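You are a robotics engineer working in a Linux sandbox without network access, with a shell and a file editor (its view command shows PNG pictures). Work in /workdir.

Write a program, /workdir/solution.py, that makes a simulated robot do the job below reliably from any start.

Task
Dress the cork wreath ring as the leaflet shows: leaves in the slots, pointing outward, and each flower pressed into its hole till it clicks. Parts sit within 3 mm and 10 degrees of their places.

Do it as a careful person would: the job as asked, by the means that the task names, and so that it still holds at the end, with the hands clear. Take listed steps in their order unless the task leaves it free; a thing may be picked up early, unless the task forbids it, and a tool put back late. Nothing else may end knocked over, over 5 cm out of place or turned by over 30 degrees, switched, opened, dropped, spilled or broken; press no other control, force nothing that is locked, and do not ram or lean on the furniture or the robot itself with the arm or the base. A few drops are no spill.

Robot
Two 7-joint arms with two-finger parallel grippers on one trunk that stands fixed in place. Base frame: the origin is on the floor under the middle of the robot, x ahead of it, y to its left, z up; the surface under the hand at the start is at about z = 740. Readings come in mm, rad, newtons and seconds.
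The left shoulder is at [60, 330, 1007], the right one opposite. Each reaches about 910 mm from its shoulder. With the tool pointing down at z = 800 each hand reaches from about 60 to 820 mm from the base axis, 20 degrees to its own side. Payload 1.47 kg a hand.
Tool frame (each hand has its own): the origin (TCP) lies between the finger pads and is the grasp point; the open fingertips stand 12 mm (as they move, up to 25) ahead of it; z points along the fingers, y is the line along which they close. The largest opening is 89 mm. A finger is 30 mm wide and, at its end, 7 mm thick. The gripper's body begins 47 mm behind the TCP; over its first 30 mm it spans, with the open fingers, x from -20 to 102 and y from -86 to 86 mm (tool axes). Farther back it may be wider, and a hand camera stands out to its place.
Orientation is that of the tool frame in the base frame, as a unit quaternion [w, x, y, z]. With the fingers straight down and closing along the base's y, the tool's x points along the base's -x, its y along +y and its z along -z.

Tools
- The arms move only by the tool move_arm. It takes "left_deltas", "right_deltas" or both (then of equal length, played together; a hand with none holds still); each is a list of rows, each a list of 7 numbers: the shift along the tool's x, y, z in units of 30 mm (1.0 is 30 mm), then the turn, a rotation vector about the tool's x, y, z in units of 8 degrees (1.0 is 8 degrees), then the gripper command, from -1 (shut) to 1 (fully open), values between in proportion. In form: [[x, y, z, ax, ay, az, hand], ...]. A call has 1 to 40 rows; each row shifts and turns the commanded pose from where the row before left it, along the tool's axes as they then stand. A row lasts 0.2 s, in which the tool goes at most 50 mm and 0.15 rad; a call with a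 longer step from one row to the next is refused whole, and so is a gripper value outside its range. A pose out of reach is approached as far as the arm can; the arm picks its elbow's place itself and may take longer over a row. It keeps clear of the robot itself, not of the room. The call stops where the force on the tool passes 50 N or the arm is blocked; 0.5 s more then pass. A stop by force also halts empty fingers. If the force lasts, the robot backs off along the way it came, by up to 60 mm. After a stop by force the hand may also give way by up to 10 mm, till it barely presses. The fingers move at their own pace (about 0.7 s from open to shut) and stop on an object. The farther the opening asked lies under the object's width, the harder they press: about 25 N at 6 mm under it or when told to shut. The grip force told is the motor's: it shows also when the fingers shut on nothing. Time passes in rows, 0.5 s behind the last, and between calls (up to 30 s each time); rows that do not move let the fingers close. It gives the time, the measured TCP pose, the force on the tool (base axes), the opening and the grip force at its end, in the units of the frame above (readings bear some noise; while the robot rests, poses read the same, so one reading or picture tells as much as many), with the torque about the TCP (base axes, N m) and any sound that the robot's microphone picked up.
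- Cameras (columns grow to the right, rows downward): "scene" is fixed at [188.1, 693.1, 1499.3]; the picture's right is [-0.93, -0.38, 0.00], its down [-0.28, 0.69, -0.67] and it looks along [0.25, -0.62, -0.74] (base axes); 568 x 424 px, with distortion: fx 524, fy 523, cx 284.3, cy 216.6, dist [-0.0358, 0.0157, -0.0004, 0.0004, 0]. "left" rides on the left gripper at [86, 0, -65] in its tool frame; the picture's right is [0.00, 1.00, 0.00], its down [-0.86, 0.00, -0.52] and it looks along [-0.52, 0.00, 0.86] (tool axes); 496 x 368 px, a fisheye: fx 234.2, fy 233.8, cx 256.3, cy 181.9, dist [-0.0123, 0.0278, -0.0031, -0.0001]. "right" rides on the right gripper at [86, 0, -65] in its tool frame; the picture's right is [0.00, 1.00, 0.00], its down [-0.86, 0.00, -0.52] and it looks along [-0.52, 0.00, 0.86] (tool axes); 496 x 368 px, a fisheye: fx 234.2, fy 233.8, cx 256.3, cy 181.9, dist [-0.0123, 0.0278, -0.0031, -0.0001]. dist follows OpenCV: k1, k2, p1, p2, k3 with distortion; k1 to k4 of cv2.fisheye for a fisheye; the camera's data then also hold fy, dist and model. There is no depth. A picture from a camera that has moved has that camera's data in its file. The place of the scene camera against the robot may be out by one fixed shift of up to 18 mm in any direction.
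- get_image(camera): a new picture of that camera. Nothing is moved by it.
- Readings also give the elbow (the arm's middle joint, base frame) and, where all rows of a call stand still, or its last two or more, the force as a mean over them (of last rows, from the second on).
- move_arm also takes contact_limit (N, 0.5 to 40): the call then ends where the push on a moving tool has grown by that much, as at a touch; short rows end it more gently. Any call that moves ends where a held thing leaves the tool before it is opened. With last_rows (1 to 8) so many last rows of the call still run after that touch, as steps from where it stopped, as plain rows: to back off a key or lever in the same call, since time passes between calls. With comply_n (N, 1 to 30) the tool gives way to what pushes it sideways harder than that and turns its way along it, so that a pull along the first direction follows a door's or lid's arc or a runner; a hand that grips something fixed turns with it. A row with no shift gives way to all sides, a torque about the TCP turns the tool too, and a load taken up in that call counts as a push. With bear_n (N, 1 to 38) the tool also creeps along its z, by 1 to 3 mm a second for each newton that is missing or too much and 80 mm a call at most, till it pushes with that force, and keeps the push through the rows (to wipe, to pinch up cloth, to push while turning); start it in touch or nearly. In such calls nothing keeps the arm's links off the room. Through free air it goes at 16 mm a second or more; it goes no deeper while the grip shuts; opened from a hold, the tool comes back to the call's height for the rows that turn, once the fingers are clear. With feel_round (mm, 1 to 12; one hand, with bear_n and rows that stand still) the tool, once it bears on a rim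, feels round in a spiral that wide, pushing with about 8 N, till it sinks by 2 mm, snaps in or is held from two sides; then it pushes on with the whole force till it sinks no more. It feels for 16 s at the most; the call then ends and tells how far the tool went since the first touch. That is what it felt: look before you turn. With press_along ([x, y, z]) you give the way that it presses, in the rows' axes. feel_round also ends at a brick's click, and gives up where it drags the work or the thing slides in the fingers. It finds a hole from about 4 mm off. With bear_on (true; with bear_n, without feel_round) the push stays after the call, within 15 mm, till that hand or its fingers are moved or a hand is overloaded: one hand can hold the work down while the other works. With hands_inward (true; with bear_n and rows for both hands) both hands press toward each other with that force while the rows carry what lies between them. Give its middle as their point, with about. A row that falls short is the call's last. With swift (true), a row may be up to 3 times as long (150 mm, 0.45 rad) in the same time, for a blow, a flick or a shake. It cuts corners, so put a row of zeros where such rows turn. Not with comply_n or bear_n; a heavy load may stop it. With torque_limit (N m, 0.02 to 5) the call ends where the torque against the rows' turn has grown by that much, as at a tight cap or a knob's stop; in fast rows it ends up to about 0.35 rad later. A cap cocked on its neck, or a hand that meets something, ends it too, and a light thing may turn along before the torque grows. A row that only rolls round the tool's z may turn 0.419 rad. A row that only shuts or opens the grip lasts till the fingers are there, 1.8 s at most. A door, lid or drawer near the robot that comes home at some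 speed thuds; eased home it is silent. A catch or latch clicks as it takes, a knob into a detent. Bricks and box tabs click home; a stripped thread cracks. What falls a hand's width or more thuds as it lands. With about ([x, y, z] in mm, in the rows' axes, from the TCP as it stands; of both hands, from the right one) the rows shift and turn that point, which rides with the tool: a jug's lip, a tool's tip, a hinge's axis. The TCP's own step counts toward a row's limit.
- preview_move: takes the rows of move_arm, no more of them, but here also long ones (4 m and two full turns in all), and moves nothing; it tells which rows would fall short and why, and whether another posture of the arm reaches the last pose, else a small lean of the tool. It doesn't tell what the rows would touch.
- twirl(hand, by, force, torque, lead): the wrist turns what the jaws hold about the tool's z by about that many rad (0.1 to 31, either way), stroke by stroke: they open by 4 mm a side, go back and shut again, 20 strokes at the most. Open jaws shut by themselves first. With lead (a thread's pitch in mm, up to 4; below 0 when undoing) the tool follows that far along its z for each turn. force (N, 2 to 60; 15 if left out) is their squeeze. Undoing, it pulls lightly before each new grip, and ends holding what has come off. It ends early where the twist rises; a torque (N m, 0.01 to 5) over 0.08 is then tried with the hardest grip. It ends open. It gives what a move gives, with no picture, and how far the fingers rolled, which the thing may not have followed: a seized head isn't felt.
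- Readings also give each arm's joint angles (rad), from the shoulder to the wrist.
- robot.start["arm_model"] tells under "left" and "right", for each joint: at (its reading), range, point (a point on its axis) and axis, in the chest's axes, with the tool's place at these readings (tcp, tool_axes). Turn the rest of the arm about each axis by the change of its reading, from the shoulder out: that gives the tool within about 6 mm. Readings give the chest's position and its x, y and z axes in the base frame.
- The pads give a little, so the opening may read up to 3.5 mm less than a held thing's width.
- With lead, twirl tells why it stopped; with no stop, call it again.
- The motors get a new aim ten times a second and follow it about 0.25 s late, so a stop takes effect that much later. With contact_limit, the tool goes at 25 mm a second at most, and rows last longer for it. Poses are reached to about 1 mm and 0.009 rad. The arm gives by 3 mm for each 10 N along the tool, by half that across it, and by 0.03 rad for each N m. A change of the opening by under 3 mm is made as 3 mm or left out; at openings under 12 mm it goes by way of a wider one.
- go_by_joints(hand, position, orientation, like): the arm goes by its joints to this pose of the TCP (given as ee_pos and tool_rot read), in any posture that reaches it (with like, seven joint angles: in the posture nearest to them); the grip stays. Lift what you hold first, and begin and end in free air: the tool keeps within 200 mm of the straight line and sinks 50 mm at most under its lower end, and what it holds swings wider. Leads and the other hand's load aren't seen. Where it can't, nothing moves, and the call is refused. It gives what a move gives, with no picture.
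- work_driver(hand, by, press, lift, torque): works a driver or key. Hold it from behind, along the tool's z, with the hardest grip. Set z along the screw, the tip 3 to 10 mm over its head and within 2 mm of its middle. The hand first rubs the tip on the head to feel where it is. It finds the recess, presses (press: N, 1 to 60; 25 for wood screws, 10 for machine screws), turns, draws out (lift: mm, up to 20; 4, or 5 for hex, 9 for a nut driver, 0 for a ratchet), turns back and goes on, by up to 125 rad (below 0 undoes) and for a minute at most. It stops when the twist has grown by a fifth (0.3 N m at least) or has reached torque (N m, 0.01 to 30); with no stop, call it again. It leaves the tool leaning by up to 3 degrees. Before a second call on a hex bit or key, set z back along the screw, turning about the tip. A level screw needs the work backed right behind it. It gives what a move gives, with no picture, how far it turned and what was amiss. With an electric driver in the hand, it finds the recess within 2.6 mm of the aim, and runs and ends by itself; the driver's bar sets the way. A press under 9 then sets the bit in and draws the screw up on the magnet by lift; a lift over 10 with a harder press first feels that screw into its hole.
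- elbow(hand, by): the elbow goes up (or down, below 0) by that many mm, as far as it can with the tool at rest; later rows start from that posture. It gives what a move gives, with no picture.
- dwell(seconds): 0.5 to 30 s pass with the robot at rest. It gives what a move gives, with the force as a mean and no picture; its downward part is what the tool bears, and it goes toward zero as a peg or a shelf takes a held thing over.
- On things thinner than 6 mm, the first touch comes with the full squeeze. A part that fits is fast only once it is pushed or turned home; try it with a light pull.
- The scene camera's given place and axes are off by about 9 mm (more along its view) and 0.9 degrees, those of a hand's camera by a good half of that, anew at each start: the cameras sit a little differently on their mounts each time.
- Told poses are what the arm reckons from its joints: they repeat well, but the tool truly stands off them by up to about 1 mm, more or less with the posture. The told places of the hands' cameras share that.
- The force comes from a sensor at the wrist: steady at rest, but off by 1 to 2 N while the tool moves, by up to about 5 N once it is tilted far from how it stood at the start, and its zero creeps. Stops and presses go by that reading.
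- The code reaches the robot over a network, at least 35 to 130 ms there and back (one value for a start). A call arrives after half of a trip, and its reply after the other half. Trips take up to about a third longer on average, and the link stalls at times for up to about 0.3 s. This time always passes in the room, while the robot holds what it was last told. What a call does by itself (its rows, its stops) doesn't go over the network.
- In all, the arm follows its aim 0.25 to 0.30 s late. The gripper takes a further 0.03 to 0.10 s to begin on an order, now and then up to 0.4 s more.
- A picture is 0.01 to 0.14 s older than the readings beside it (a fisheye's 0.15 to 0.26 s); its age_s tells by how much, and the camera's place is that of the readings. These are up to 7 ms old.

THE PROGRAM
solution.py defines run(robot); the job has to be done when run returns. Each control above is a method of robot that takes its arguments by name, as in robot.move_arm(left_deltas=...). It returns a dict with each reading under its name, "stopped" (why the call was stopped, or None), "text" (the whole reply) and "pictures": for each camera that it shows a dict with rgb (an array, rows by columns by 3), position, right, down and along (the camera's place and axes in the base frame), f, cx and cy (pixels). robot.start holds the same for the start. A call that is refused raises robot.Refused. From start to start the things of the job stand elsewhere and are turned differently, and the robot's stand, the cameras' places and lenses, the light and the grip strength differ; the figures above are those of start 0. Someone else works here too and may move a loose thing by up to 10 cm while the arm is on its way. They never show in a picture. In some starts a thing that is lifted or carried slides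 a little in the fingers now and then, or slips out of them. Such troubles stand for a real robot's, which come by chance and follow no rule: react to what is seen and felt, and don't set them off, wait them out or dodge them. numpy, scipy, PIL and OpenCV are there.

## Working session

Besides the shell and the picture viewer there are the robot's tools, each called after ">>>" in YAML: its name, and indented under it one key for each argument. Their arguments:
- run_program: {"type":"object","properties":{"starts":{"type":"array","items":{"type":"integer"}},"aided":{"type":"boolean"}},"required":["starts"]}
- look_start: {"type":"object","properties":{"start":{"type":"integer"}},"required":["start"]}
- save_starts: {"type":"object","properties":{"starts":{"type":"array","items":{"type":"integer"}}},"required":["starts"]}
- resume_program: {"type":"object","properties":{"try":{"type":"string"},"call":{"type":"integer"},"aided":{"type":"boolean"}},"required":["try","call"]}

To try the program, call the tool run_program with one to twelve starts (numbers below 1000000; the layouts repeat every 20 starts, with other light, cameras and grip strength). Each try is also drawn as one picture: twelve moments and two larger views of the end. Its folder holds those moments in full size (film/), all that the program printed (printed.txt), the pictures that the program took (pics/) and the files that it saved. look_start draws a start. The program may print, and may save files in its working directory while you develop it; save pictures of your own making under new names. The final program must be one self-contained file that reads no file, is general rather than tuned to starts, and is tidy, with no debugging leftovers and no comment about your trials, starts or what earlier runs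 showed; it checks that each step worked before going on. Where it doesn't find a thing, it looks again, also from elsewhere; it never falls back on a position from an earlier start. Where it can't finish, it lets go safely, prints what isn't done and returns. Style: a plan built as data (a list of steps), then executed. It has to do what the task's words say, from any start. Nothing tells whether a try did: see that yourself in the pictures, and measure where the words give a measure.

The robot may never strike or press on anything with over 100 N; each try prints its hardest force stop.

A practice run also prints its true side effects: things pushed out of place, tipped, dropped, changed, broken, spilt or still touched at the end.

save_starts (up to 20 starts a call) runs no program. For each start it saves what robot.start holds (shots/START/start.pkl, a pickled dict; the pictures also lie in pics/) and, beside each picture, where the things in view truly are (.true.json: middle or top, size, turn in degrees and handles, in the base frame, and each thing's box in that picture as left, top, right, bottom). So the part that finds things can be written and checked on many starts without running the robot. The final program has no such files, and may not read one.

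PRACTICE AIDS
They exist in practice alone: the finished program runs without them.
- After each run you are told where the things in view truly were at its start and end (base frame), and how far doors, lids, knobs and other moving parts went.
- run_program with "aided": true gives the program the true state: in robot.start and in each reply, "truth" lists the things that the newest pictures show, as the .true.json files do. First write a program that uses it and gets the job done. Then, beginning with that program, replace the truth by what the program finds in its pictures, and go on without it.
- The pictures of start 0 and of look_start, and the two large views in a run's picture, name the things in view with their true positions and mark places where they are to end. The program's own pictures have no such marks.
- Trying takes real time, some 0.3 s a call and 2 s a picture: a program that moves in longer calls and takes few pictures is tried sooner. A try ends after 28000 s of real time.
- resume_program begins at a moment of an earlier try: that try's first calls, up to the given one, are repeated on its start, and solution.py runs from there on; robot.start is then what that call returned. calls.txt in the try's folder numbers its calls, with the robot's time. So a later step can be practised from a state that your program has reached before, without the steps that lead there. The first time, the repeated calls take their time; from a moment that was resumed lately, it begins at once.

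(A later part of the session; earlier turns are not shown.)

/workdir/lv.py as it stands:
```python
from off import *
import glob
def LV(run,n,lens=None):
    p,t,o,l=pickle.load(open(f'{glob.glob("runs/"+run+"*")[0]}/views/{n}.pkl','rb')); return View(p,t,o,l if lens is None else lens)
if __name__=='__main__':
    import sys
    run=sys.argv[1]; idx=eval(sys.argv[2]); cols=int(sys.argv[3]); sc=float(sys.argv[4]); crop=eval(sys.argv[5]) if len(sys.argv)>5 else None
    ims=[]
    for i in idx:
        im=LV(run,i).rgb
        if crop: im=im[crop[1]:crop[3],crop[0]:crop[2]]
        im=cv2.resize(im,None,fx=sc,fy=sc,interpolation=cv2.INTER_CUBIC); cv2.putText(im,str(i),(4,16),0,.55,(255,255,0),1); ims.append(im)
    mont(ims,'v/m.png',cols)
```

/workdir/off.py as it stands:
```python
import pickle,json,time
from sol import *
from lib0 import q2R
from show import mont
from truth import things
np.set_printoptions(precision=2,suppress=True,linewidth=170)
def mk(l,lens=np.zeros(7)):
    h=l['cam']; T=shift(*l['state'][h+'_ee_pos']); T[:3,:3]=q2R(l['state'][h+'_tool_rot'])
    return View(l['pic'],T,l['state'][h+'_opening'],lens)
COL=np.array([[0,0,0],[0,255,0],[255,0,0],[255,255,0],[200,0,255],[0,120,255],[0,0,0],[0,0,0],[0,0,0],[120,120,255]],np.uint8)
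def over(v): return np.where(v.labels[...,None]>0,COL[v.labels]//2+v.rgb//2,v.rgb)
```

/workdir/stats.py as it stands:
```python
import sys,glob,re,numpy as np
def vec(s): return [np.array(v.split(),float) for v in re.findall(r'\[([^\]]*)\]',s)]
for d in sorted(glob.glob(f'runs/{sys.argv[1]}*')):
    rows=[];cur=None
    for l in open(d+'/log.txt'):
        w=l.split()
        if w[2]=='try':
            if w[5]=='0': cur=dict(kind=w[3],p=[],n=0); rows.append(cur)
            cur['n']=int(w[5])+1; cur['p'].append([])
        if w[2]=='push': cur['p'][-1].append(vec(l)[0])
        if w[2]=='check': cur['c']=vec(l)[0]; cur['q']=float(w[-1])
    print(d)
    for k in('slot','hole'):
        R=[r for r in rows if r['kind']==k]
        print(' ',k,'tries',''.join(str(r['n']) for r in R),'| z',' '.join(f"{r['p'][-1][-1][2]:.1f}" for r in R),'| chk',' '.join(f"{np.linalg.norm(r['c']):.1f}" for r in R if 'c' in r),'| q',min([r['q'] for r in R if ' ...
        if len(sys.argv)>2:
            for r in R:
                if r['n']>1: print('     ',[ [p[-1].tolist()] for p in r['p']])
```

>>> run_program:
  starts: [95,82,84,85,86,87,90,93,94,96,97,99]
  aided: true

```text
start 95: the program ran to its end; ended at 1220 s after 816 calls; force stops 0; side effects: none; picture: runs/025_start95/film.png
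truly, at the start (base frame, mm): cork wreath ring middle [536.0, -79.0, 757.0], turned 24.0 degrees; leaf pick middle [415.0, 300.0, 759.0], turned -90.0 degrees; leaf pick middle [330.0, 153.0, 751.0], turned -109.0 degrees; leaf pick middle [355.0, 381.0, 747.0], turned 150.0 degrees; leaf pick middle [355.0, 273.0, 747.0], turned -122.0 degrees; leaf pick middle [535.0, 300.0, 759.0], turned -90.0 degrees; leaf pick middle [535.0, 193.0, 759.0], turned -90.0 degrees; leaf pick middle [595.0, 300.0, 759.0], turned -90.0 degrees; leaf pick middle [624.0, 160.0, 754.0], turned 146.0 degrees; paper rose middle [414.0, -568.0, 765.0], turned 139.0 degrees; paper poppy middle [580.0, -325.0, 769.0], turned -50.0 degrees; paper dahlia middle [372.0, -489.0, 756.0], turned 125.0 degrees; paper poppy middle [588.0, -565.0, 765.0], turned -4.0 degrees; paper rose middle [430.0, -325.0, 769.0], turned 70.0 degrees; paper dahlia middle [505.0, -400.0, 769.0], turned 110.0 degrees; paper poppy middle [580.0, -475.0, 769.0], turned 150.0 degrees
truly, at the end (base frame, mm): cork wreath ring middle [505.0, -56.0, 757.0], turned 23.0 degrees; leaf pick middle [577.0, 64.0, 765.0], turned 58.0 degrees; leaf pick middle [376.0, -112.0, 765.0], turned -156.0 degrees; leaf pick middle [434.0, -177.0, 765.0], turned -121.0 degrees; leaf pick middle [368.0, -25.0, 765.0], turned 167.0 degrees; leaf pick middle [642.0, -87.0, 765.0], turned -13.0 degrees; leaf pick middle [634.0, -2.0, 765.0], turned 21.0 degrees; leaf pick middle [492.0, 83.0, 765.0], turned 95.0 degrees; leaf pick middle [412.0, 49.0, 765.0], turned 131.0 degrees; paper rose middle [484.0, -151.0, 775.0], turned 145.0 degrees; paper poppy middle [526.0, 39.0, 775.0], turned -50.0 degrees; paper dahlia middle [432.0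, -120.0, 775.0], turned 77.0 degrees; paper poppy middle [409.0, -65.0, 775.0], turned 117.0 degrees; paper rose middle [588.0, -106.0, 775.0], turned 121.0 degrees; paper dahlia middle [578.0, 8.0, 775.0], turned 87.0 degrees; paper poppy middle [602.0, -47.0, 775.0], turned -110.0 degrees
The wreath is dressed.

start 82: the program ran to its end; ended at 1180 s after 762 calls; force stops 0; side effects: none; picture: runs/025_start82/film.png
truly, at the start (base frame, mm): cork wreath ring middle [574.0, 136.0, 757.0], turned -176.0 degrees; leaf pick middle [398.0, 481.0, 759.0], turned -86.0 degrees; leaf pick middle [406.0, 374.0, 759.0], turned -86.0 degrees; leaf pick middle [670.0, 549.0, 747.0], turned 23.0 degrees; leaf pick middle [466.0, 378.0, 759.0], turned -86.0 degrees; leaf pick middle [518.0, 489.0, 759.0], turned -86.0 degrees; leaf pick middle [526.0, 382.0, 759.0], turned -86.0 degrees; leaf pick middle [578.0, 493.0, 759.0], turned -86.0 degrees; leaf pick middle [585.0, 386.0, 759.0], turned -86.0 degrees; paper rose middle [404.0, -350.0, 765.0], turned 47.0 degrees; paper poppy middle [400.0, -257.0, 765.0], turned -2.0 degrees; paper dahlia middle [444.0, -178.0, 769.0], turned -7.0 degrees; paper poppy middle [522.0, -250.0, 769.0], turned 33.0 degrees; paper rose middle [368.0, -96.0, 765.0], turned -155.0 degrees; paper dahlia middle [519.0, -175.0, 769.0], turned 113.0 degrees; paper poppy middle [510.0, -359.0, 765.0], turned -141.0 degrees
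truly, at the end (base frame, mm): cork wreath ring middle [466.0, 93.0, 757.0], turned -176.0 degrees; leaf pick middle [325.0, 84.0, 765.0], turned -176.0 degrees; leaf pick middle [432.0, -43.0, 765.0], turned -104.0 degrees; leaf pick middle [358.0, 3.0, 765.0], turned -140.0 degrees; leaf pick middle [519.0, -37.0, 765.0], turned -65.0 degrees; leaf pick middle [585.0, 19.0, 765.0], turned -29.0 degrees; leaf pick middle [606.0, 103.0, 765.0], turned 4.0 degrees; leaf pick middle [348.0, 169.0, 765.0], turned 146.0 degrees; leaf pick middle [574.0, 182.0, 765.0], turned 38.0 degrees; paper rose middle [404.0, 168.0, 775.0], turned -104.0 degrees; paper poppy middle [414.0, 11.0, 775.0], turned -59.0 degrees; paper dahlia middle [556.0, 129.0, 775.0], turned -79.0 degrees; paper poppy middle [560.0, 69.0, 775.0], turned -31.0 degrees; paper rose middle [472.0, -4.0, 775.0], turned 168.0 degrees; paper dahlia middle [528.0, 18.0, 775.0], turned 141.0 degrees; paper poppy middle [372.0, 117.0, 775.0], turned -53.0 degrees
The wreath is dressed.

start 84: the program ran to its end; ended at 1279 s after 805 calls; force stops 0; side effects: none; picture: runs/025_start84/film.png
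truly, at the start (base frame, mm): cork wreath ring middle [480.0, 85.0, 757.0], turned -157.0 degrees; leaf pick middle [350.0, 453.0, 759.0], turned -12.0 degrees; leaf pick middle [306.0, 358.0, 751.0], turned 73.0 degrees; leaf pick middle [387.0, 545.0, 747.0], turned 145.0 degrees; leaf pick middle [613.0, 387.0, 747.0], turned 54.0 degrees; leaf pick middle [485.0, 450.0, 759.0], turned -90.0 degrees; leaf pick middle [485.0, 343.0, 759.0], turned -90.0 degrees; leaf pick middle [545.0, 450.0, 759.0], turned -90.0 degrees; leaf pick middle [545.0, 343.0, 759.0], turned -90.0 degrees; paper rose middle [380.0, -325.0, 769.0], turned -90.0 degrees; paper poppy middle [530.0, -175.0, 769.0], turned -50.0 degrees; paper dahlia middle [306.0, -259.0, 765.0], turned -160.0 degrees; paper poppy middle [385.0, -394.0, 765.0], turned -90.0 degrees; paper rose middle [305.0, -184.0, 765.0], turned -105.0 degrees; paper dahlia middle [306.0, -355.0, 765.0], turned 91.0 degrees; paper poppy middle [518.0, -384.0, 756.0], turned 27.0 degrees
truly, at the end (base frame, mm): cork wreath ring middle [465.0, 72.0, 757.0], turned -158.0 degrees; leaf pick middle [601.0, 39.0, 765.0], turned -14.0 degrees; leaf pick middle [390.0, -47.0, 765.0], turned -122.0 degrees; leaf pick middle [335.0, 20.0, 765.0], turned -158.0 degrees; leaf pick middle [474.0, -68.0, 765.0], turned -86.0 degrees; leaf pick middle [596.0, 125.0, 765.0], turned 22.0 degrees; leaf pick middle [540.0, 191.0, 765.0], turned 58.0 degrees; leaf pick middle [329.0, 107.0, 765.0], turned 165.0 degrees; leaf pick middle [555.0, -35.0, 765.0], turned -50.0 degrees; paper rose middle [489.0, 166.0, 775.0], turned 21.0 degrees; paper poppy middle [562.0, 79.0, 775.0], turned -142.0 degrees; paper dahlia middle [391.0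, 10.0, 775.0], turned -35.0 degrees; paper poppy middle [368.0, 66.0, 775.0], turned 28.0 degrees; paper rose middle [501.0, -18.0, 775.0], turned -138.0 degrees; paper dahlia middle [547.0, 21.0, 775.0], turned -21.0 degrees; paper poppy middle [442.0, -22.0, 775.0], turned -70.0 degrees
The wreath is dressed.

start 85: the program ran to its end; ended at 1296 s after 835 calls; force stops 0; side effects: none; picture: runs/025_start85/film.png
truly, at the start (base frame, mm): cork wreath ring middle [464.0, 18.0, 757.0], turned 116.0 degrees; leaf pick middle [365.0, 400.0, 759.0], turned -90.0 degrees; leaf pick middle [365.0, 293.0, 759.0], turned -90.0 degrees; leaf pick middle [619.0, 281.0, 747.0], turned -22.0 degrees; leaf pick middle [308.0, 407.0, 747.0], turned -97.0 degrees; leaf pick middle [485.0, 400.0, 759.0], turned -90.0 degrees; leaf pick middle [485.0, 293.0, 759.0], turned -90.0 degrees; leaf pick middle [574.0, 413.0, 754.0], turned 149.0 degrees; leaf pick middle [545.0, 293.0, 759.0], turned -90.0 degrees; paper rose middle [322.0, -381.0, 756.0], turned -83.0 degrees; paper poppy middle [530.0, -225.0, 769.0], turned -50.0 degrees; paper dahlia middle [305.0, -307.0, 765.0], turned -115.0 degrees; paper poppy middle [358.0, -469.0, 765.0], turned 109.0 degrees; paper rose middle [380.0, -225.0, 769.0], turned 70.0 degrees; paper dahlia middle [455.0, -300.0, 769.0], turned 110.0 degrees; paper poppy middle [549.0, -433.0, 756.0], turned -149.0 degrees
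truly, at the end (base frame, mm): cork wreath ring middle [467.0, 19.0, 757.0], turned 117.0 degrees; leaf pick middle [402.0, 144.0, 765.0], turned 118.0 degrees; leaf pick middle [531.0, -105.0, 765.0], turned -63.0 degrees; leaf pick middle [369.0, -80.0, 765.0], turned -134.0 degrees; leaf pick middle [446.0, -119.0, 765.0], turned -99.0 degrees; leaf pick middle [341.0, 82.0, 765.0], turned 153.0 degrees; leaf pick middle [488.0, 159.0, 765.0], turned 81.0 degrees; leaf pick middle [329.0, -4.0, 765.0], turned -170.0 degrees; leaf pick middle [593.0, -42.0, 765.0], turned -22.0 degrees; paper rose middle [381.0, -25.0, 775.0], turned 53.0 degrees; paper poppy middle [451.0, 115.0, 775.0], turned -55.0 degrees; paper dahlia middle [424.0, -67.0, 775.0], turned -141.0 degrees; paper poppy middle [483.0, -76.0, 775.0], turned 136.0 degrees; paper rose middle [511.0, 106.0, 775.0], turned 38.0 degrees; paper dahlia middle [398.0, 88.0, 775.0], turned 165.0 degrees; paper poppy middle [371.0, 34.0, 775.0], turned -133.0 degrees
The wreath is dressed.

start 86: the program ran to its end; ended at 1279 s after 814 calls; force stops 0; side effects: none; picture: runs/025_start86/film.png
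truly, at the start (base frame, mm): cork wreath ring middle [645.0, 19.0, 757.0], turned 3.0 degrees; leaf pick middle [465.0, 350.0, 759.0], turned -90.0 degrees; leaf pick middle [427.0, 202.0, 754.0], turned -80.0 degrees; leaf pick middle [457.0, 452.0, 747.0], turned 95.0 degrees; leaf pick middle [525.0, 243.0, 759.0], turned -90.0 degrees; leaf pick middle [585.0, 350.0, 759.0], turned -90.0 degrees; leaf pick middle [585.0, 243.0, 759.0], turned -90.0 degrees; leaf pick middle [632.0, 463.0, 751.0], turned 132.0 degrees; leaf pick middle [645.0, 243.0, 759.0], turned -90.0 degrees; paper rose middle [407.0, -257.0, 765.0], turned -13.0 degrees; paper poppy middle [649.0, -257.0, 769.0], turned -51.0 degrees; paper dahlia middle [497.0, -328.0, 769.0], turned -11.0 degrees; paper poppy middle [405.0, -417.0, 765.0], turned 53.0 degrees; paper rose middle [484.0, -517.0, 765.0], turned 69.0 degrees; paper dahlia middle [572.0, -330.0, 769.0], turned 109.0 degrees; paper poppy middle [615.0, -490.0, 765.0], turned -89.0 degrees
truly, at the end (base frame, mm): cork wreath ring middle [529.0, 29.0, 757.0], turned 2.0 degrees; leaf pick middle [566.0, 164.0, 765.0], turned 75.0 degrees; leaf pick middle [412.0, 107.0, 765.0], turned 146.0 degrees; leaf pick middle [389.0, 23.0, 765.0], turned -178.0 degrees; leaf pick middle [646.0, -48.0, 765.0], turned -33.0 degrees; leaf pick middle [669.0, 35.0, 765.0], turned 2.0 degrees; leaf pick middle [638.0, 117.0, 765.0], turned 39.0 degrees; leaf pick middle [419.0, -59.0, 765.0], turned -141.0 degrees; leaf pick middle [480.0, 161.0, 765.0], turned 111.0 degrees; paper rose middle [475.0, -52.0, 775.0], turned -71.0 degrees; paper poppy middle [582.0, 110.0, 775.0], turned 115.0 degrees; paper dahlia middle [438.0, -5.0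, 775.0], turned 108.0 degrees; paper poppy middle [435.0, 55.0, 775.0], turned 154.0 degrees; paper rose middle [589.0, -47.0, 775.0], turned -32.0 degrees; paper dahlia middle [468.0, 105.0, 775.0], turned 156.0 degrees; paper poppy middle [622.0, 3.0, 775.0], turned -170.0 degrees
The wreath is dressed.

start 87: the program ran to its end; ended at 1323 s after 859 calls; force stops 0; side effects: none; picture: runs/025_start87/film.png
truly, at the start (base frame, mm): cork wreath ring middle [567.0, 56.0, 757.0], turned -69.0 degrees; leaf pick middle [465.0, 450.0, 759.0], turned -90.0 degrees; leaf pick middle [465.0, 343.0, 759.0], turned -90.0 degrees; leaf pick middle [545.0, 529.0, 747.0], turned -10.0 degrees; leaf pick middle [396.0, 443.0, 747.0], turned 154.0 degrees; leaf pick middle [585.0, 450.0, 759.0], turned -90.0 degrees; leaf pick middle [585.0, 343.0, 759.0], turned -90.0 degrees; leaf pick middle [674.0, 488.0, 754.0], turned 145.0 degrees; leaf pick middle [645.0, 343.0, 759.0], turned -90.0 degrees; paper rose middle [406.0, -181.0, 765.0], turned 91.0 degrees; paper poppy middle [630.0, -175.0, 769.0], turned -50.0 degrees; paper dahlia middle [425.0, -257.0, 765.0], turned -151.0 degrees; paper poppy middle [555.0, -325.0, 769.0], turned 30.0 degrees; paper rose middle [480.0, -175.0, 769.0], turned 70.0 degrees; paper dahlia middle [555.0, -250.0, 769.0], turned 110.0 degrees; paper poppy middle [610.0, -419.0, 765.0], turned -45.0 degrees
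truly, at the end (base frame, mm): cork wreath ring middle [522.0, 41.0, 757.0], turned -70.0 degrees; leaf pick middle [639.0, -37.0, 765.0], turned -32.0 degrees; leaf pick middle [571.0, -91.0, 765.0], turned -68.0 degrees; leaf pick middle [407.0, 121.0, 765.0], turned 144.0 degrees; leaf pick middle [484.0, -94.0, 765.0], turned -105.0 degrees; leaf pick middle [634.0, 127.0, 765.0], turned 38.0 degrees; leaf pick middle [476.0, 173.0, 765.0], turned 108.0 degrees; paper rose middle [468.0, -39.0, 775.0], turned 17.0 degrees; paper dahlia middle [582.0, -36.0, 775.0], turned -137.0 degrees; paper poppy middle [519.0, 138.0, 775.0], turned -114.0 degrees; paper rose middle [429.0, 68.0, 775.0], turned 139.0 degrees; paper poppy middle [525.0, -56.0, 775.0], turned -38.0 degrees; paper dahlia middle [463.0, 118.0, 775.0], turned 34.0 degrees; leaf pick board middle [555.0, 390.0, 749.0], turned -90.0 degrees; flower head board middle [555.0, -250.0, 749.0], turned -90.0 degrees
put: the left arm did not get through: stopped in row 5 (left hand): the held thing left the tool; the commanded pose is now the measured one
The wreath is dressed.

start 90: the program ran to its end; ended at 1559 s after 1039 calls; force stops 0; side effects: none; picture: runs/025_start90/film.png
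truly, at the start (base frame, mm): cork wreath ring middle [511.0, 22.0, 757.0], turned -171.0 degrees; leaf pick middle [400.0, 397.0, 759.0], turned 6.0 degrees; leaf pick middle [415.0, 293.0, 759.0], turned -90.0 degrees; leaf pick middle [423.0, 499.0, 747.0], turned 43.0 degrees; leaf pick middle [475.0, 293.0, 759.0], turned -90.0 degrees; leaf pick middle [535.0, 400.0, 759.0], turned -90.0 degrees; leaf pick middle [535.0, 293.0, 759.0], turned -90.0 degrees; leaf pick middle [632.0, 415.0, 754.0], turned -107.0 degrees; leaf pick middle [610.0, 281.0, 759.0], turned 166.0 degrees; paper rose middle [358.0, -345.0, 765.0], turned -109.0 degrees; paper poppy middle [638.0, -203.0, 756.0], turned -102.0 degrees; paper dahlia middle [380.0, -466.0, 765.0], turned -130.0 degrees; paper poppy middle [463.0, -467.0, 765.0], turned 48.0 degrees; paper rose middle [355.0, -250.0, 765.0], turned 161.0 degrees; paper dahlia middle [505.0, -300.0, 769.0], turned 110.0 degrees; paper poppy middle [582.0, -443.0, 765.0], turned 89.0 degrees
truly, at the end (base frame, mm): cork wreath ring middle [510.0, 24.0, 757.0], turned -172.0 degrees; leaf pick middle [370.0, 4.0, 765.0], turned -171.0 degrees; leaf pick middle [385.0, 89.0, 765.0], turned 153.0 degrees; leaf pick middle [486.0, -115.0, 765.0], turned -100.0 degrees; leaf pick middle [633.0, -42.0, 765.0], turned -28.0 degrees; leaf pick middle [571.0, -102.0, 765.0], turned -64.0 degrees; leaf pick middle [649.0, 43.0, 765.0], turned 9.0 degrees; leaf pick middle [409.0, -74.0, 765.0], turned -136.0 degrees; leaf pick middle [611.0, 121.0, 765.0], turned 44.0 degrees; paper rose middle [442.0, 93.0, 775.0], turned -54.0 degrees; paper poppy middle [464.0, -62.0, 775.0], turned 35.0 degrees; paper dahlia middle [423.0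, -19.0, 775.0], turned 25.0 degrees; paper poppy middle [414.0, 40.0, 775.0], turned 154.0 degrees; paper rose middle [523.0, -73.0, 775.0], turned 144.0 degrees; paper dahlia middle [597.0, 66.0, 775.0], turned 84.0 degrees; paper poppy middle [605.0, 7.0, 775.0], turned 16.0 degrees
put: the left arm fell short
put: the left arm did not get through: stopped in row 1 (left hand): the held thing left the tool; the commanded pose is now the measured one
The wreath is dressed.

start 93: the program ran to its end; ended at 1303 s after 821 calls; force stops 0; side effects: none; picture: runs/025_start93/film.png
truly, at the start (base frame, mm): cork wreath ring middle [531.0, -52.0, 757.0], turned 9.0 degrees; leaf pick middle [404.0, 306.0, 759.0], turned -82.0 degrees; leaf pick middle [419.0, 200.0, 759.0], turned -82.0 degrees; leaf pick middle [474.0, 423.0, 747.0], turned -138.0 degrees; leaf pick middle [479.0, 208.0, 759.0], turned -82.0 degrees; leaf pick middle [540.0, 443.0, 751.0], turned 67.0 degrees; leaf pick middle [538.0, 216.0, 759.0], turned -82.0 degrees; leaf pick middle [583.0, 331.0, 759.0], turned -82.0 degrees; leaf pick middle [597.0, 225.0, 759.0], turned -82.0 degrees; paper rose middle [361.0, -381.0, 765.0], turned -80.0 degrees; paper poppy middle [580.0, -275.0, 769.0], turned -50.0 degrees; paper dahlia middle [359.0, -515.0, 765.0], turned 14.0 degrees; paper poppy middle [357.0, -270.0, 765.0], turned 156.0 degrees; paper rose middle [430.0, -275.0, 769.0], turned 70.0 degrees; paper dahlia middle [477.0, -513.0, 765.0], turned -32.0 degrees; paper poppy middle [574.0, -483.0, 756.0], turned -5.0 degrees
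truly, at the end (base frame, mm): cork wreath ring middle [509.0, -25.0, 757.0], turned 10.0 degrees; leaf pick middle [383.0, 36.0, 765.0], turned 154.0 degrees; leaf pick middle [443.0, 99.0, 765.0], turned 118.0 degrees; leaf pick middle [371.0, -50.0, 765.0], turned -169.0 degrees; leaf pick middle [647.0, 0.0, 765.0], turned 9.0 degrees; leaf pick middle [412.0, -126.0, 765.0], turned -133.0 degrees; leaf pick middle [635.0, -86.0, 765.0], turned -26.0 degrees; leaf pick middle [528.0, 114.0, 765.0], turned 82.0 degrees; leaf pick middle [606.0, 76.0, 765.0], turned 46.0 degrees; paper rose middle [467.0, -112.0, 775.0], turned -101.0 degrees; paper poppy middle [551.0, 63.0, 775.0], turned 94.0 degrees; paper dahlia middle [424.0, -71.0, 775.0], turned 173.0 degrees; paper poppy middle [413.0, -12.0, 775.0], turned -111.0 degrees; paper rose middle [492.0, 71.0, 775.0], turned 92.0 degrees; paper dahlia middle [439.0, 42.0, 775.0], turned 55.0 degrees; paper poppy middle [605.0, -38.0, 775.0], turned 167.0 degrees
The wreath is dressed.

start 94: the program ran to its end; ended at 1259 s after 842 calls; force stops 0; side effects: none; picture: runs/025_start94/film.png
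truly, at the start (base frame, mm): cork wreath ring middle [439.0, 124.0, 757.0], turned 174.0 degrees; leaf pick middle [357.0, 492.0, 759.0], turned -92.0 degrees; leaf pick middle [353.0, 385.0, 759.0], turned -92.0 degrees; leaf pick middle [314.0, 579.0, 747.0], turned 166.0 degrees; leaf pick middle [412.0, 383.0, 759.0], turned -92.0 degrees; leaf pick middle [477.0, 487.0, 759.0], turned -92.0 degrees; leaf pick middle [472.0, 380.0, 759.0], turned -92.0 degrees; leaf pick middle [575.0, 573.0, 747.0], turned 133.0 degrees; leaf pick middle [599.0, 426.0, 751.0], turned 104.0 degrees; paper rose middle [346.0, -247.0, 765.0], turned 86.0 degrees; paper poppy middle [554.0, -107.0, 769.0], turned -53.0 degrees; paper dahlia middle [393.0, -355.0, 765.0], turned -54.0 degrees; paper poppy middle [474.0, -342.0, 765.0], turned -31.0 degrees; paper rose middle [404.0, -100.0, 769.0], turned 67.0 degrees; paper dahlia middle [476.0, -178.0, 769.0], turned 107.0 degrees; paper poppy middle [311.0, -174.0, 765.0], turned -31.0 degrees
truly, at the end (base frame, mm): cork wreath ring middle [423.0, 101.0, 757.0], turned 173.0 degrees; leaf pick middle [284.0, 120.0, 765.0], turned 171.0 degrees; leaf pick middle [525.0, 5.0, 765.0], turned -43.0 degrees; leaf pick middle [299.0, 34.0, 765.0], turned -152.0 degrees; leaf pick middle [546.0, 168.0, 765.0], turned 28.0 degrees; leaf pick middle [321.0, 198.0, 765.0], turned 136.0 degrees; leaf pick middle [562.0, 83.0, 765.0], turned -7.0 degrees; leaf pick middle [449.0, -37.0, 765.0], turned -79.0 degrees; leaf pick middle [363.0, -26.0, 765.0], turned -115.0 degrees; paper rose middle [411.0, 5.0, 775.0], turned 54.0 degrees; paper poppy middle [511.0, 59.0, 775.0], turned 179.0 degrees; paper dahlia middle [328.0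, 83.0, 775.0], turned 57.0 degrees; paper poppy middle [335.0, 143.0, 775.0], turned 44.0 degrees; paper rose middle [377.0, 186.0, 775.0], turned -124.0 degrees; paper dahlia middle [518.0, 119.0, 775.0], turned -23.0 degrees; paper poppy middle [356.0, 31.0, 775.0], turned 153.0 degrees
put: the poppy is no longer where it was
The wreath is dressed.

start 96: the program ran to its end; ended at 1941 s after 1325 calls; force stops 0; side effects: none; picture: runs/025_start96/film.png
truly, at the start (base frame, mm): cork wreath ring middle [491.0, -34.0, 757.0], turned -19.0 degrees; leaf pick middle [407.0, 339.0, 759.0], turned -90.0 degrees; leaf pick middle [406.0, 232.0, 759.0], turned -90.0 degrees; leaf pick middle [654.0, 335.0, 747.0], turned -103.0 degrees; leaf pick middle [452.0, 451.0, 747.0], turned 98.0 degrees; leaf pick middle [527.0, 339.0, 759.0], turned -90.0 degrees; leaf pick middle [526.0, 232.0, 759.0], turned -90.0 degrees; leaf pick middle [587.0, 338.0, 759.0], turned -90.0 degrees; leaf pick middle [616.0, 255.0, 754.0], turned -137.0 degrees; paper rose middle [367.0, -386.0, 756.0], turned 98.0 degrees; paper poppy middle [575.0, -261.0, 769.0], turned -50.0 degrees; paper dahlia middle [634.0, -419.0, 756.0], turned 79.0 degrees; paper poppy middle [500.0, -411.0, 769.0], turned 30.0 degrees; paper rose middle [367.0, -315.0, 756.0], turned 30.0 degrees; paper dahlia middle [500.0, -336.0, 769.0], turned 110.0 degrees; paper poppy middle [619.0, -511.0, 765.0], turned 179.0 degrees
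truly, at the end (base frame, mm): cork wreath ring middle [492.0, -30.0, 757.0], turned -20.0 degrees; leaf pick middle [577.0, 81.0, 765.0], turned 52.0 degrees; leaf pick middle [496.0, 111.0, 765.0], turned 89.0 degrees; leaf pick middle [359.0, 18.0, 765.0], turned 160.0 degrees; leaf pick middle [357.0, -69.0, 765.0], turned -164.0 degrees; leaf pick middle [626.0, 10.0, 765.0], turned 16.0 degrees; leaf pick middle [623.0, -77.0, 765.0], turned -20.0 degrees; leaf pick middle [413.0, 86.0, 765.0], turned 124.0 degrees; leaf pick middle [570.0, -146.0, 765.0], turned -56.0 degrees; paper rose middle [519.0, -123.0, 775.0], turned 112.0 degrees; paper poppy middle [572.0, 25.0, 775.0], turned 49.0 degrees; paper dahlia middle [395.0, -27.0, 775.0], turned -8.0 degrees; paper poppy middle [568.0, -89.0, 775.0], turned 102.0 degrees; paper rose middle [411.0, -84.0, 775.0], turned 151.0 degrees; paper dahlia middle [588.0, -33.0, 775.0], turned 27.0 degrees; paper poppy middle [415.0, 30.0, 775.0], turned -72.0 degrees
put: hole 7 and the poppy could not be lined up
put: hole 8 and the dahlia could not be lined up
put: hole 8 and the dahlia could not be lined up
The wreath is dressed.

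start 97: the program ran to its end; ended at 1626 s after 1068 calls; force stops 0; side effects: none; picture: runs/025_start97/film.png
truly, at the start (base frame, mm): cork wreath ring middle [580.0, 50.0, 757.0], turned 161.0 degrees; leaf pick middle [455.0, 424.0, 759.0], turned -85.0 degrees; leaf pick middle [465.0, 318.0, 759.0], turned -85.0 degrees; leaf pick middle [521.0, 527.0, 747.0], turned 2.0 degrees; leaf pick middle [400.0, 329.0, 753.0], turned 81.0 degrees; leaf pick middle [575.0, 436.0, 759.0], turned -85.0 degrees; leaf pick middle [585.0, 329.0, 759.0], turned -85.0 degrees; leaf pick middle [662.0, 474.0, 754.0], turned -137.0 degrees; leaf pick middle [645.0, 335.0, 759.0], turned -85.0 degrees; paper rose middle [446.0, -383.0, 756.0], turned 170.0 degrees; paper poppy middle [689.0, -165.0, 756.0], turned -151.0 degrees; paper dahlia middle [480.0, -250.0, 769.0], turned -10.0 degrees; paper poppy middle [551.0, -395.0, 765.0], turned 126.0 degrees; paper rose middle [480.0, -175.0, 769.0], turned 70.0 degrees; paper dahlia middle [555.0, -250.0, 769.0], turned 110.0 degrees; paper poppy middle [689.0, -356.0, 756.0], turned -155.0 degrees
truly, at the end (base frame, mm): cork wreath ring middle [503.0, 29.0, 757.0], turned 160.0 degrees; leaf pick middle [582.0, -87.0, 765.0], turned -54.0 degrees; leaf pick middle [372.0, 78.0, 765.0], turned 158.0 degrees; leaf pick middle [499.0, -111.0, 765.0], turned -90.0 degrees; leaf pick middle [368.0, -9.0, 765.0], turned -164.0 degrees; leaf pick middle [425.0, 146.0, 765.0], turned 122.0 degrees; leaf pick middle [635.0, -18.0, 765.0], turned -17.0 degrees; leaf pick middle [418.0, -82.0, 765.0], turned -126.0 degrees; leaf pick middle [638.0, 68.0, 765.0], turned 16.0 degrees; paper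 rose middle [470.0, -62.0, 775.0], turned 45.0 degrees; paper poppy middle [423.0, -25.0, 775.0], turned 149.0 degrees; paper dahlia middle [600.0, 26.0, 775.0], turned -106.0 degrees; paper poppy middle [579.0, -31.0, 775.0], turned 9.0 degrees; paper rose middle [584.0, 83.0, 775.0], turned -22.0 degrees; paper dahlia middle [530.0, -64.0, 775.0], turned 102.0 degrees; paper poppy middle [427.0, 89.0, 775.0], turned 77.0 degrees
put: slot 6 is out of reach
put: the leaf is no longer where it was
The wreath is dressed.

start 99: the program ran to its end; ended at 1348 s after 911 calls; force stops 0; side effects: none; picture: runs/025_start99/film.png
truly, at the start (base frame, mm): cork wreath ring middle [454.0, 4.0, 757.0], turned 148.0 degrees; leaf pick middle [365.0, 400.0, 759.0], turned -90.0 degrees; leaf pick middle [291.0, 261.0, 751.0], turned -86.0 degrees; leaf pick middle [343.0, 475.0, 747.0], turned -45.0 degrees; leaf pick middle [425.0, 293.0, 759.0], turned -90.0 degrees; leaf pick middle [485.0, 400.0, 759.0], turned -90.0 degrees; leaf pick middle [485.0, 293.0, 759.0], turned -90.0 degrees; leaf pick middle [648.0, 415.0, 751.0], turned -28.0 degrees; leaf pick middle [545.0, 293.0, 759.0], turned -90.0 degrees; paper rose middle [305.0, -368.0, 765.0], turned 63.0 degrees; paper poppy middle [392.0, -462.0, 765.0], turned 44.0 degrees; paper dahlia middle [380.0, -300.0, 769.0], turned -10.0 degrees; paper poppy middle [455.0, -375.0, 769.0], turned 30.0 degrees; paper rose middle [380.0, -225.0, 769.0], turned 70.0 degrees; paper dahlia middle [306.0, -236.0, 765.0], turned 66.0 degrees; paper poppy middle [537.0, -424.0, 765.0], turned -53.0 degrees
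truly, at the end (base frame, mm): cork wreath ring middle [458.0, 7.0, 757.0], turned 148.0 degrees; leaf pick middle [318.0, -2.0, 765.0], turned -176.0 degrees; leaf pick middle [424.0, -129.0, 765.0], turned -104.0 degrees; leaf pick middle [510.0, -123.0, 765.0], turned -68.0 degrees; leaf pick middle [598.0, 17.0, 765.0], turned 3.0 degrees; leaf pick middle [339.0, 82.0, 765.0], turned 148.0 degrees; leaf pick middle [406.0, 138.0, 765.0], turned 111.0 degrees; leaf pick middle [350.0, -83.0, 765.0], turned -140.0 degrees; leaf pick middle [578.0, -66.0, 765.0], turned -30.0 degrees; paper rose middle [406.0, -75.0, 775.0], turned 35.0 degrees; paper poppy middle [368.0, -29.0, 775.0], turned 138.0 degrees; paper dahlia middle [552.0, -16.0, 775.0], turned 53.0 degrees; paper poppy middle [396.0, 82.0, 775.0], turned 80.0 degrees; paper rose middle [548.0, 44.0, 775.0], turned 144.0 degrees; paper dahlia middle [464.0, -89.0, 775.0], turned 45.0 degrees; paper poppy middle [520.0, -67.0, 775.0], turned -9.0 degrees
put: the poppy is no longer where it was
The wreath is dressed.
```

```bash
cd /workdir; ls runs/025_start96; python3 stats.py 025 | cut -c1-170; grep -h -B7 -A3 'TROUBLE' runs/025_start96/log.txt | cut -c1-140; grep -h -B6 -A2 -m1 TROUBLE runs/025_start90/log.txt runs/025_start97/log.txt | cut -c1-140; cat runs/025*/exc.txt
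```

```text
calls.txt
elbow.txt
film
film.png
log.txt
pics
printed.txt
solution.py
views
runs/025_start82
  slot tries 11131113 | z -12.9 -13.1 -12.7 -10.7 -12.6 -12.5 -11.7 -11.1 | chk 1.0 0.8 1.1 1.4 1.0 0.9 1.2 1.7 | q 0.98
  hole tries 111112111 | z -13.8 -13.6 -13.9 -14.0 -13.6 -14.3 -14.3 -13.8 -13.7 | chk  | q 0
runs/025_start84
  slot tries 12111131 | z -13.6 -12.3 -12.0 -13.3 -12.8 -12.9 -11.6 -10.8 | chk 0.9 1.5 1.0 0.9 1.4 1.1 1.6 1.4 | q 0.99
  hole tries 111111111 | z -12.7 -12.4 -13.7 -14.8 -14.1 -14.7 -14.3 -14.1 -13.9 | chk  | q 0
runs/025_start85
  slot tries 31312121 | z -10.8 -13.8 -10.3 -13.5 -12.7 -12.9 -12.4 -13.3 | chk 1.9 1.2 1.4 1.0 1.3 1.8 1.2 1.1 | q 0.98
  hole tries 111113111 | z -13.5 -13.6 -12.3 -13.3 -13.4 -11.8 -13.8 -14.2 -13.9 | chk  | q 0
runs/025_start86
  slot tries 11213131 | z -12.2 -12.5 -12.4 -12.6 -10.3 -12.0 -12.2 -10.5 | chk 1.0 1.5 1.0 1.4 1.4 1.1 1.5 1.3 | q 0.99
  hole tries 111111111 | z -13.8 -14.0 -13.9 -14.1 -14.0 -13.3 -13.8 -13.7 -14.0 | chk  | q 0
runs/025_start87
  slot tries 11212121 | z -12.3 -12.0 -12.2 -12.2 -12.1 -12.1 -12.3 -12.1 | chk 1.0 0.8 1.3 1.4 1.5 1.0 1.5 1.5 | q 0.99
  hole tries 111111111 | z -13.9 -13.7 -13.5 -15.8 -13.9 -14.0 -14.1 -12.1 -13.7 | chk  | q 0
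runs/025_start90
  slot tries 11113122 | z -13.5 -12.4 -12.5 -12.6 -11.2 -12.2 -12.9 -12.1 | chk 0.7 1.4 0.9 0.9 1.6 1.1 1.6 1.5 | q 0.99
  hole tries 111113121 | z -14.0 -13.8 -13.9 -14.2 -13.3 -14.8 -14.9 -14.2 -13.5 | chk  | q 0
runs/025_start93
  slot tries 12212221 | z -12.9 -12.2 -12.9 -12.5 -13.0 -12.5 -14.0 -12.2 | chk 1.0 1.4 1.4 1.3 1.0 0.8 1.0 1.1 | q 0.98
  hole tries 111111111 | z -13.8 -14.3 -13.5 -13.6 -14.1 -14.1 -14.1 -13.7 -13.4 | chk  | q 0
runs/025_start94
  slot tries 11311122 | z -12.6 -13.2 -10.8 -12.5 -12.7 -12.9 -12.2 -12.7 | chk 1.1 0.9 1.6 1.0 1.6 1.0 1.6 1.0 | q 0.99
  hole tries 111112111 | z -14.1 -13.6 -13.9 -13.9 -13.1 -15.4 -13.7 -14.4 -13.5 | chk  | q 0
runs/025_start95
  slot tries 12111112 | z -12.3 -12.4 -12.6 -12.5 -12.1 -12.4 -12.9 -12.4 | chk 0.6 0.8 0.9 0.9 1.3 2.0 0.9 1.6 | q 0.97
  hole tries 111112213 | z -14.1 -13.7 -13.9 -14.7 -14.5 -14.0 -14.0 -13.3 -13.7 | chk  | q 0
runs/025_start96
  slot tries 11111131 | z -12.1 -12.6 -11.8 -12.9 -12.2 -12.4 -10.6 -11.7 | chk 1.2 0.6 1.4 0.9 1.3 1.2 1.6 1.0 | q 0.99
  hole tries 11133323121 | z -14.3 -11.9 -12.5 -12.9 -13.1 2.7 -13.9 -12.3 -13.7 3.4 -14.6 | chk  | q 0
runs/025_start97
  slot tries 113211151 | z -12.8 -12.7 -10.6 -2.1 -13.3 -12.0 -12.8 -12.7 -13.4 | chk 1.2 1.1 1.8 1.3 1.1 1.5 1.6 0.9 | q 0.99
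  hole tries 111111111 | z -14.1 -14.4 -13.4 -14.3 -14.5 -14.4 -14.1 -14.0 -13.7 | chk  | q 0
runs/025_start99
  slot tries 12121211 | z -13.0 -12.7 -10.5 -12.3 -12.3 -12.7 -10.6 -11.0 | chk 0.9 0.9 1.4 0.8 1.1 0.8 1.6 1.3 | q 0.99
  hole tries 111113111 | z -14.0 -14.1 -12.6 -14.0 -13.8 -14.1 -14.6 -13.9 -13.9 | chk  | q 0
1136s p136 ring [490.7 -29.9] -108.59
1151s p137 held [-0.2 0.2 0.0] [-0.0 0.0 0.0]
1151s p137 UNSEEN True False
1153s p138 held [0.4 -0.1 0.0] [-0.0 -1.0 0.0]
1153s p138 UNSEEN True False
1154s p139 held [0.1 0.1 -0.0] [-0.0 -1.0 -0.0]
1154s p139 UNSEEN True False
1154s p139 TROUBLE put hole 7 and the poppy could not be lined up 
1173s p139 laid [462.5 -270.0 779.4] 54.00 120.00 1.53
1183s p140 ring [490.8 -29.4] -108.92
1224s p150 board [495.0 280.0] 0.00 0.84
--
1588s p188 ring [491.0 -28.4] -109.41
1603s p189 held [0.7 -0.1 -0.0] [-0.0 -1.0 0.0]
1603s p189 UNSEEN True False
1605s p190 held [-0.4 -0.4 0.0] [-0.0 2.0 0.0]
1605s p190 UNSEEN True False
1607s p191 held [-0.0 0.8 0.0] [-0.0 -0.0 -0.0]
1607s p191 UNSEEN True False
1607s p191 TROUBLE put hole 8 and the dahlia could not be lined up 
1624s p191 laid [500.0 -340.0 781.4] 54.00 -150.00 -1.11
1637s p192 ring [491.9 -24.2] -107.21
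1674s p200 board [495.0 280.0] 0.00 0.83
--
1738s p207 ring [491.2 -28.1] -109.69
1754s p208 held [-0.5 0.2 0.0] [0.0 -1.0 -0.0]
1754s p208 UNSEEN True False
1755s p209 held [0.5 0.1 -0.0] [-0.0 1.0 0.0]
1755s p209 UNSEEN True False
1757s p210 held [0.2 -0.4 0.0] [0.0 -0.0 -0.0]
1757s p210 UNSEEN True False
1757s p210 TROUBLE put hole 8 and the dahlia could not be lined up 
1775s p210 laid [500.0 -340.0 781.4] 54.00 -150.00 -2.31
1788s p211 ring [492.1 -29.0] -109.95
1831s p221 board [495.0 280.0] 0.00 0.84
153s p24   push 5 [0.4 0.1 -13.5] [-0.2 0.4 0.6] False
155s p25 check [0.7 0.0 -0.0] [0.0 0.0 -0.8] 0.99
167s p28 part leaf [375.4 395.4 757.6] 0.28 0.00 6.51 1.00 (1.76 [0.0 -0.3 6.5])
177s p29 still 0.98 [0.0 -0.3 6.5] 1.76
181s p29 grip 13.90 [0.1 0.0 -0.4] [0.1 -0.2 0.2]
192s p29 REFUSED it found no way there; nothing moved [601.5 37.2 895.0] [0.0 -0.0 9.3]
195s p29 TROUBLE put the left arm fell short 
207s p29 REFUSED it found no way there; nothing moved [462.2 423.6 895.0] [15.6 -9.0 -120.0]
215s p29 laid [450.0 402.5 772.1] 18.00 -120.00 -0.98
--
364s p44   push 6 [1.3 0.3 -1.7] [0.5 -0.4 0.6] False
366s p44   push 6 [0.7 0.1 -1.9] [0.5 -0.1 0.3] False
369s p45 held [0.3 0.1 0.5] [0.0 -4.0 0.0]
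369s p45 try slot 6 1
375s p45   push 3 [0.4 0.3 -1.7] [0.3 -0.5 0.3] False
378s p45   push 6 [2.0 0.4 -2.1] [0.2 -0.7 0.6] False
379s p45 TROUBLE put slot 6 is out of reach 
397s p45 laid [500.0 330.0 772.1] 18.00 180.00 17.65
408s p46 ring [577.6 50.9] 71.64cat: 'runs/025*/exc.txt': No such file or directory
```

```bash
cd /workdir; grep -E '^(10[5-9][0-9]|11[0-4][0-9])s' runs/025_start96/log.txt | grep -v held | cut -c1-120; echo; grep -E ' ring ' runs/025_start96/log.txt | cut -c1-60; grep -E '^(15[2-9][0-9]|17[0-3][0-9])s' runs/025_start96/log.txt | grep -v held | cut -c1-120; python3 lv.py 025_start96 "[130,133,134,137,186,189]" 3 1; grep -A16 -m1 TROUBLE runs/025_start97/log.txt | cut -c1-140
```

```text
1050s p126   push 8 [-1.9 -0.0 -13.1] [-2.3 -0.6 -0.5] True
1063s p129 part poppy [617.8 -509.4 753.5] 0.05 0.00 -102.47 0.95 (0.13 [12.7 12.7 135.0])
1068s p130 still 0.93 [12.7 12.7 135.0] 0.13
1073s p130 grip 43.20 [-0.1 0.4 -0.2] [0.0 -0.3 0.4]
1091s p131 try hole 7 0
1097s p131   push 3 [-1.1 -0.1 -1.1] [-1.5 0.2 -0.7] False
1099s p131   push 6 [-0.9 -0.2 -1.4] [-1.6 0.4 -0.5] False
1102s p132 try hole 7 1
1108s p132   push 3 [-0.1 0.4 -1.7] [-1.3 0.4 -0.8] False
1110s p132   push 6 [1.0 0.2 -3.3] [-1.8 -0.3 -0.8] False
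1111s p132   push 6 [0.1 0.1 -3.5] [-1.2 0.7 -1.3] False
1114s p133 try hole 7 2
1118s p133   push 3 [-0.1 0.3 2.7] [-0.9 0.8 -0.7] False
1121s p134 UNSEEN True False
1123s p135 UNSEEN True False
1136s p136 ring [490.7 -29.9] -108.59

14s p0 ring [493.7 -30.5] -109.34
87s p14 ring [483.2 -12.8] -109.62
636s p78 ring [488.6 -31.5] -109.13
905s p110 ring [490.2 -31.4] -109.51
1136s p136 ring [490.7 -29.9] -108.59
1183s p140 ring [490.8 -29.4] -108.92
1302s p158 ring [490.8 -29.0] -109.00
1540s p183 ring [490.6 -29.3] -109.33
1588s p188 ring [491.0 -28.4] -109.41
1637s p192 ring [491.9 -24.2] -107.21
1738s p207 ring [491.2 -28.1] -109.69
1788s p211 ring [492.1 -29.0] -109.95
1894s p228 ring [491.0 -28.4] -109.34
1929s p230 ring [492.2 -28.4] -109.29
1525s p181 UNSEEN True False
1526s p182 UNSEEN True False
1540s p183 ring [490.6 -29.3] -109.33
1555s p184 try hole 8 0
1561s p184   push 3 [1.0 0.1 -3.5] [-0.6 -0.5 -0.4] False
1563s p184   push 6 [0.7 0.2 -4.0] [-0.6 -0.8 -0.7] False
1565s p185 try hole 8 1
1570s p185   push 3 [-0.4 0.6 3.4] [-1.1 0.1 0.0] False
1573s p186 UNSEEN True False
1574s p187 UNSEEN True False
1588s p188 ring [491.0 -28.4] -109.41
1700s p204 still 0.92 [17.7 -32.2 -151.1] 0.22
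1705s p204 grip 43.20 [1.3 -1.0 3.1] [-0.2 0.2 0.5]
1721s p205 UNSEEN True False
1723s p206 UNSEEN True False
1738s p207 ring [491.2 -28.1] -109.69
379s p45 TROUBLE put slot 6 is out of reach 
397s p45 laid [500.0 330.0 772.1] 18.00 180.00 17.65
408s p46 ring [577.6 50.9] 71.64
457s p56 board [550.0 372.5] 6.00 0.77
457s p56 board [555.0 -247.5] 0.00 0.79
457s p56 loose ((l [658.0 472.0] 0) (l [452.0 422.0] 0) (l [498.0 330.0] 0) (l [525.0 522.0] 0) (l [395.0 315.0] 0) (r [630.0 -250.0] 0) (r 
477s p59 part leaf [450.6 450.0 757.7] 0.79 0.00 -84.39 0.99 (0.89 [-0.8 -0.1 -84.4])
484s p60 still 0.96 [-0.8 -0.1 -84.4] 0.89
489s p60 grip 13.90 [-0.3 0.1 -0.1] [-0.5 -0.2 -0.0]
507s p61 held [0.7 -0.6 0.3] [0.0 -2.0 2.0]
507s p61 try slot 6 0
513s p61   push 3 [0.5 -0.4 -2.1] [0.3 -1.3 -0.1] False
516s p61   push 6 [-0.5 0.0 -9.7] [-0.3 -0.6 0.3] False
518s p61   push 5 [-0.2 0.1 -13.3] [-0.3 -0.2 0.7] False
521s p62 check [1.3 -0.0 0.0] [0.0 -0.0 -0.2] 0.99
534s p65 part leaf [531.8 329.3 771.9] 18.38 -0.01 178.99 0.99 (0.00 [-0.3 -18.4 179.0])
541s p66 still 0.98 [-0.3 -18.4 179.0] 0.00
```

View /workdir/v/m.png

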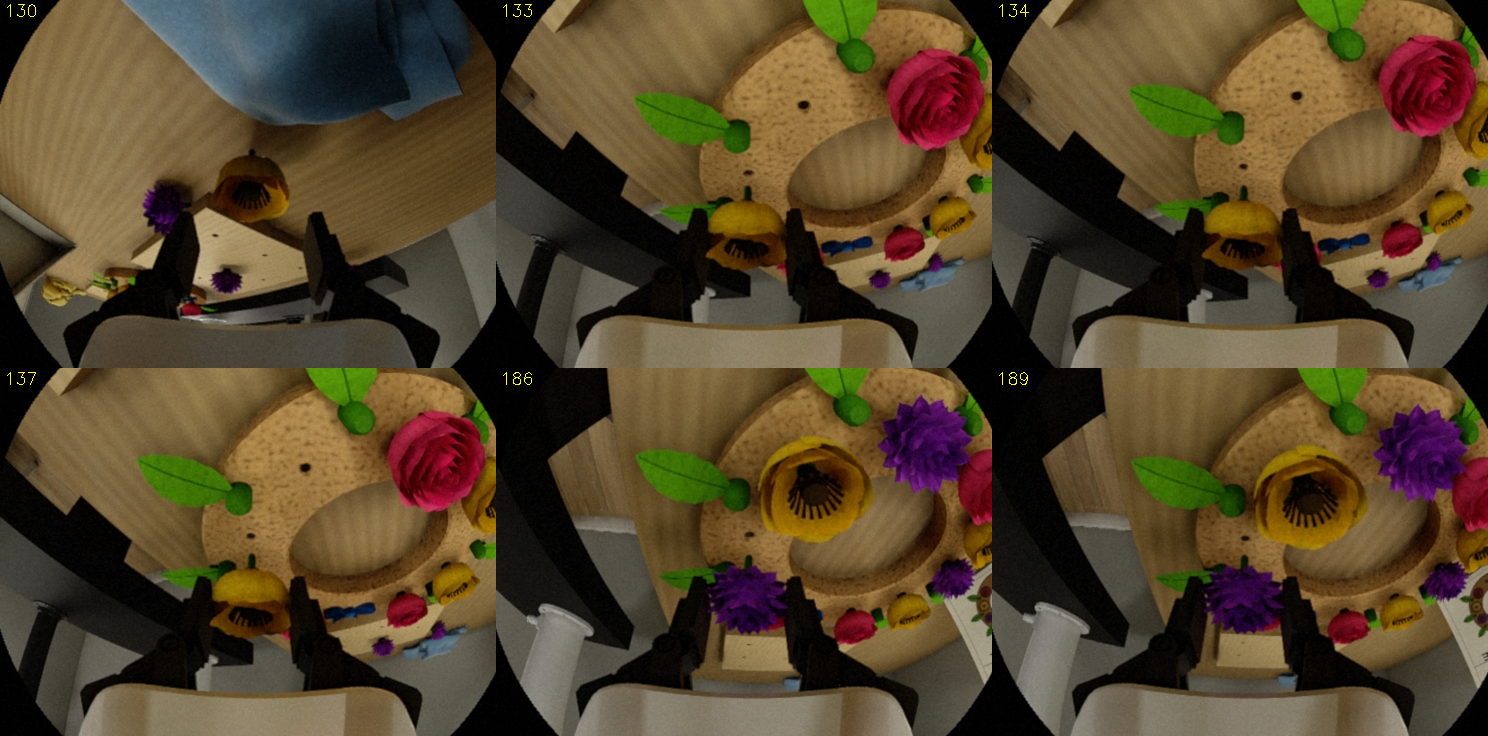

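```bash
cd /workdir; sed -n '/^MARKS/,/^def calibrate/p' src/b_view.py
```

```text
MARKS = np.array([seat(np.eye(4), name)[:3, 3] for name in PLACES])


def dark_marks(view, ring):
    """The middles of the open holes and slots on and near the ring."""
    span = np.arange(-150, 150, 0.5)
    grid = ring[:2, 3] + np.stack(np.meshgrid(span, span, indexing='ij'), -1)
    light, seen = view.from_above(view.colours()[..., 0], RING_TOP, grid)
    plain = view.from_above(shrink(view.labels != PLAIN, 1), RING_TOP, grid)[0] < 0.5
    light = blur(light, 1.0)
    cork = blur(cv2.morphologyEx(blur(light, 1.5), cv2.MORPH_CLOSE, disc(11)), 2)
    dark = 1 - light / (cork + 1e-3)
    count, blobs, stats, _ = cv2.connectedComponentsWithStats(((dark > 0.42) & (cork > 0.25)).astype(np.uint8))
    found = []
    for k, (left, top, wide, high, area) in enumerate(stats[1:], 1):
        if 16 < area < 330 and max(wide, high) < 32 and min(left, top) > 4:
            patch = np.s_[top - 4:top + high + 4, left - 4:left + wide + 4]
            blob = grow(blobs[patch] == k, 2)
            weights = np.clip(dark[patch] - 0.3, 0, 0.35) * blob
            if dark[patch][blob].max() > 0.55 and (seen[patch] & plain[patch])[grow(blob, 2)].all():
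                found.append([*np.tensordot(weights, grid[patch], 2) / weights.sum(), RING_TOP])
    return np.reshape(found, (-1, 3))


def match_marks(marks, ring, gate):
    """Refine the ring's pose on its marks. Gives the pose and {index of place: its mark}."""
    pairs = {}
    for reach in (gate, gate / 2, gate / 3) if len(marks) else ():
        gaps = norm(place(ring, MARKS)[:, None] - marks, axis=-1)
        pairs = {k: marks[row.argmin()] for k, row in enumerate(gaps) if row.min() < reach}
        if not pairs:
            break

        def misfit(move):
            errors = place(ring @ shift(*move[:2]) @ turn(z=move[2]), MARKS[list(pairs)]) - list(pairs.values())
            return np.r_[errors[:, :2].ravel(), 0.02 * move[:2], 0.1 * move[2]]

        move = least_squares(misfit, np.zeros(3), loss='soft_l1', f_scale=0.5).x
        ring = ring @ shift(*move[:2]) @ turn(z=move[2])
    return ring, pairs


def match_leaves(view, ring, names):
    """Refine the ring's pose on the leaves that sit in the named slots."""
    if len(names) < 3:
        return ring
    blades = np.vstack([place(seat(np.eye(4), name), box((16, 44), (-7, 7), (9, 9), 7)) for name in names])
    green = blur(view.labels == LABELS['leaf'], 2.5)
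    poses = [ring @ shift(x, y) @ turn(z=yaw) for x, y, yaw in box((-4, 4), (-4, 4), (-15, 15), 1.01)]
    at = view.pixels([place(pose, blades) for pose in poses]).astype(np.float32)
    return poses[cv2.remap(green, at, None, cv2.INTER_LINEAR).sum(1).argmax()]


def calibrate(sightings, ring):
```

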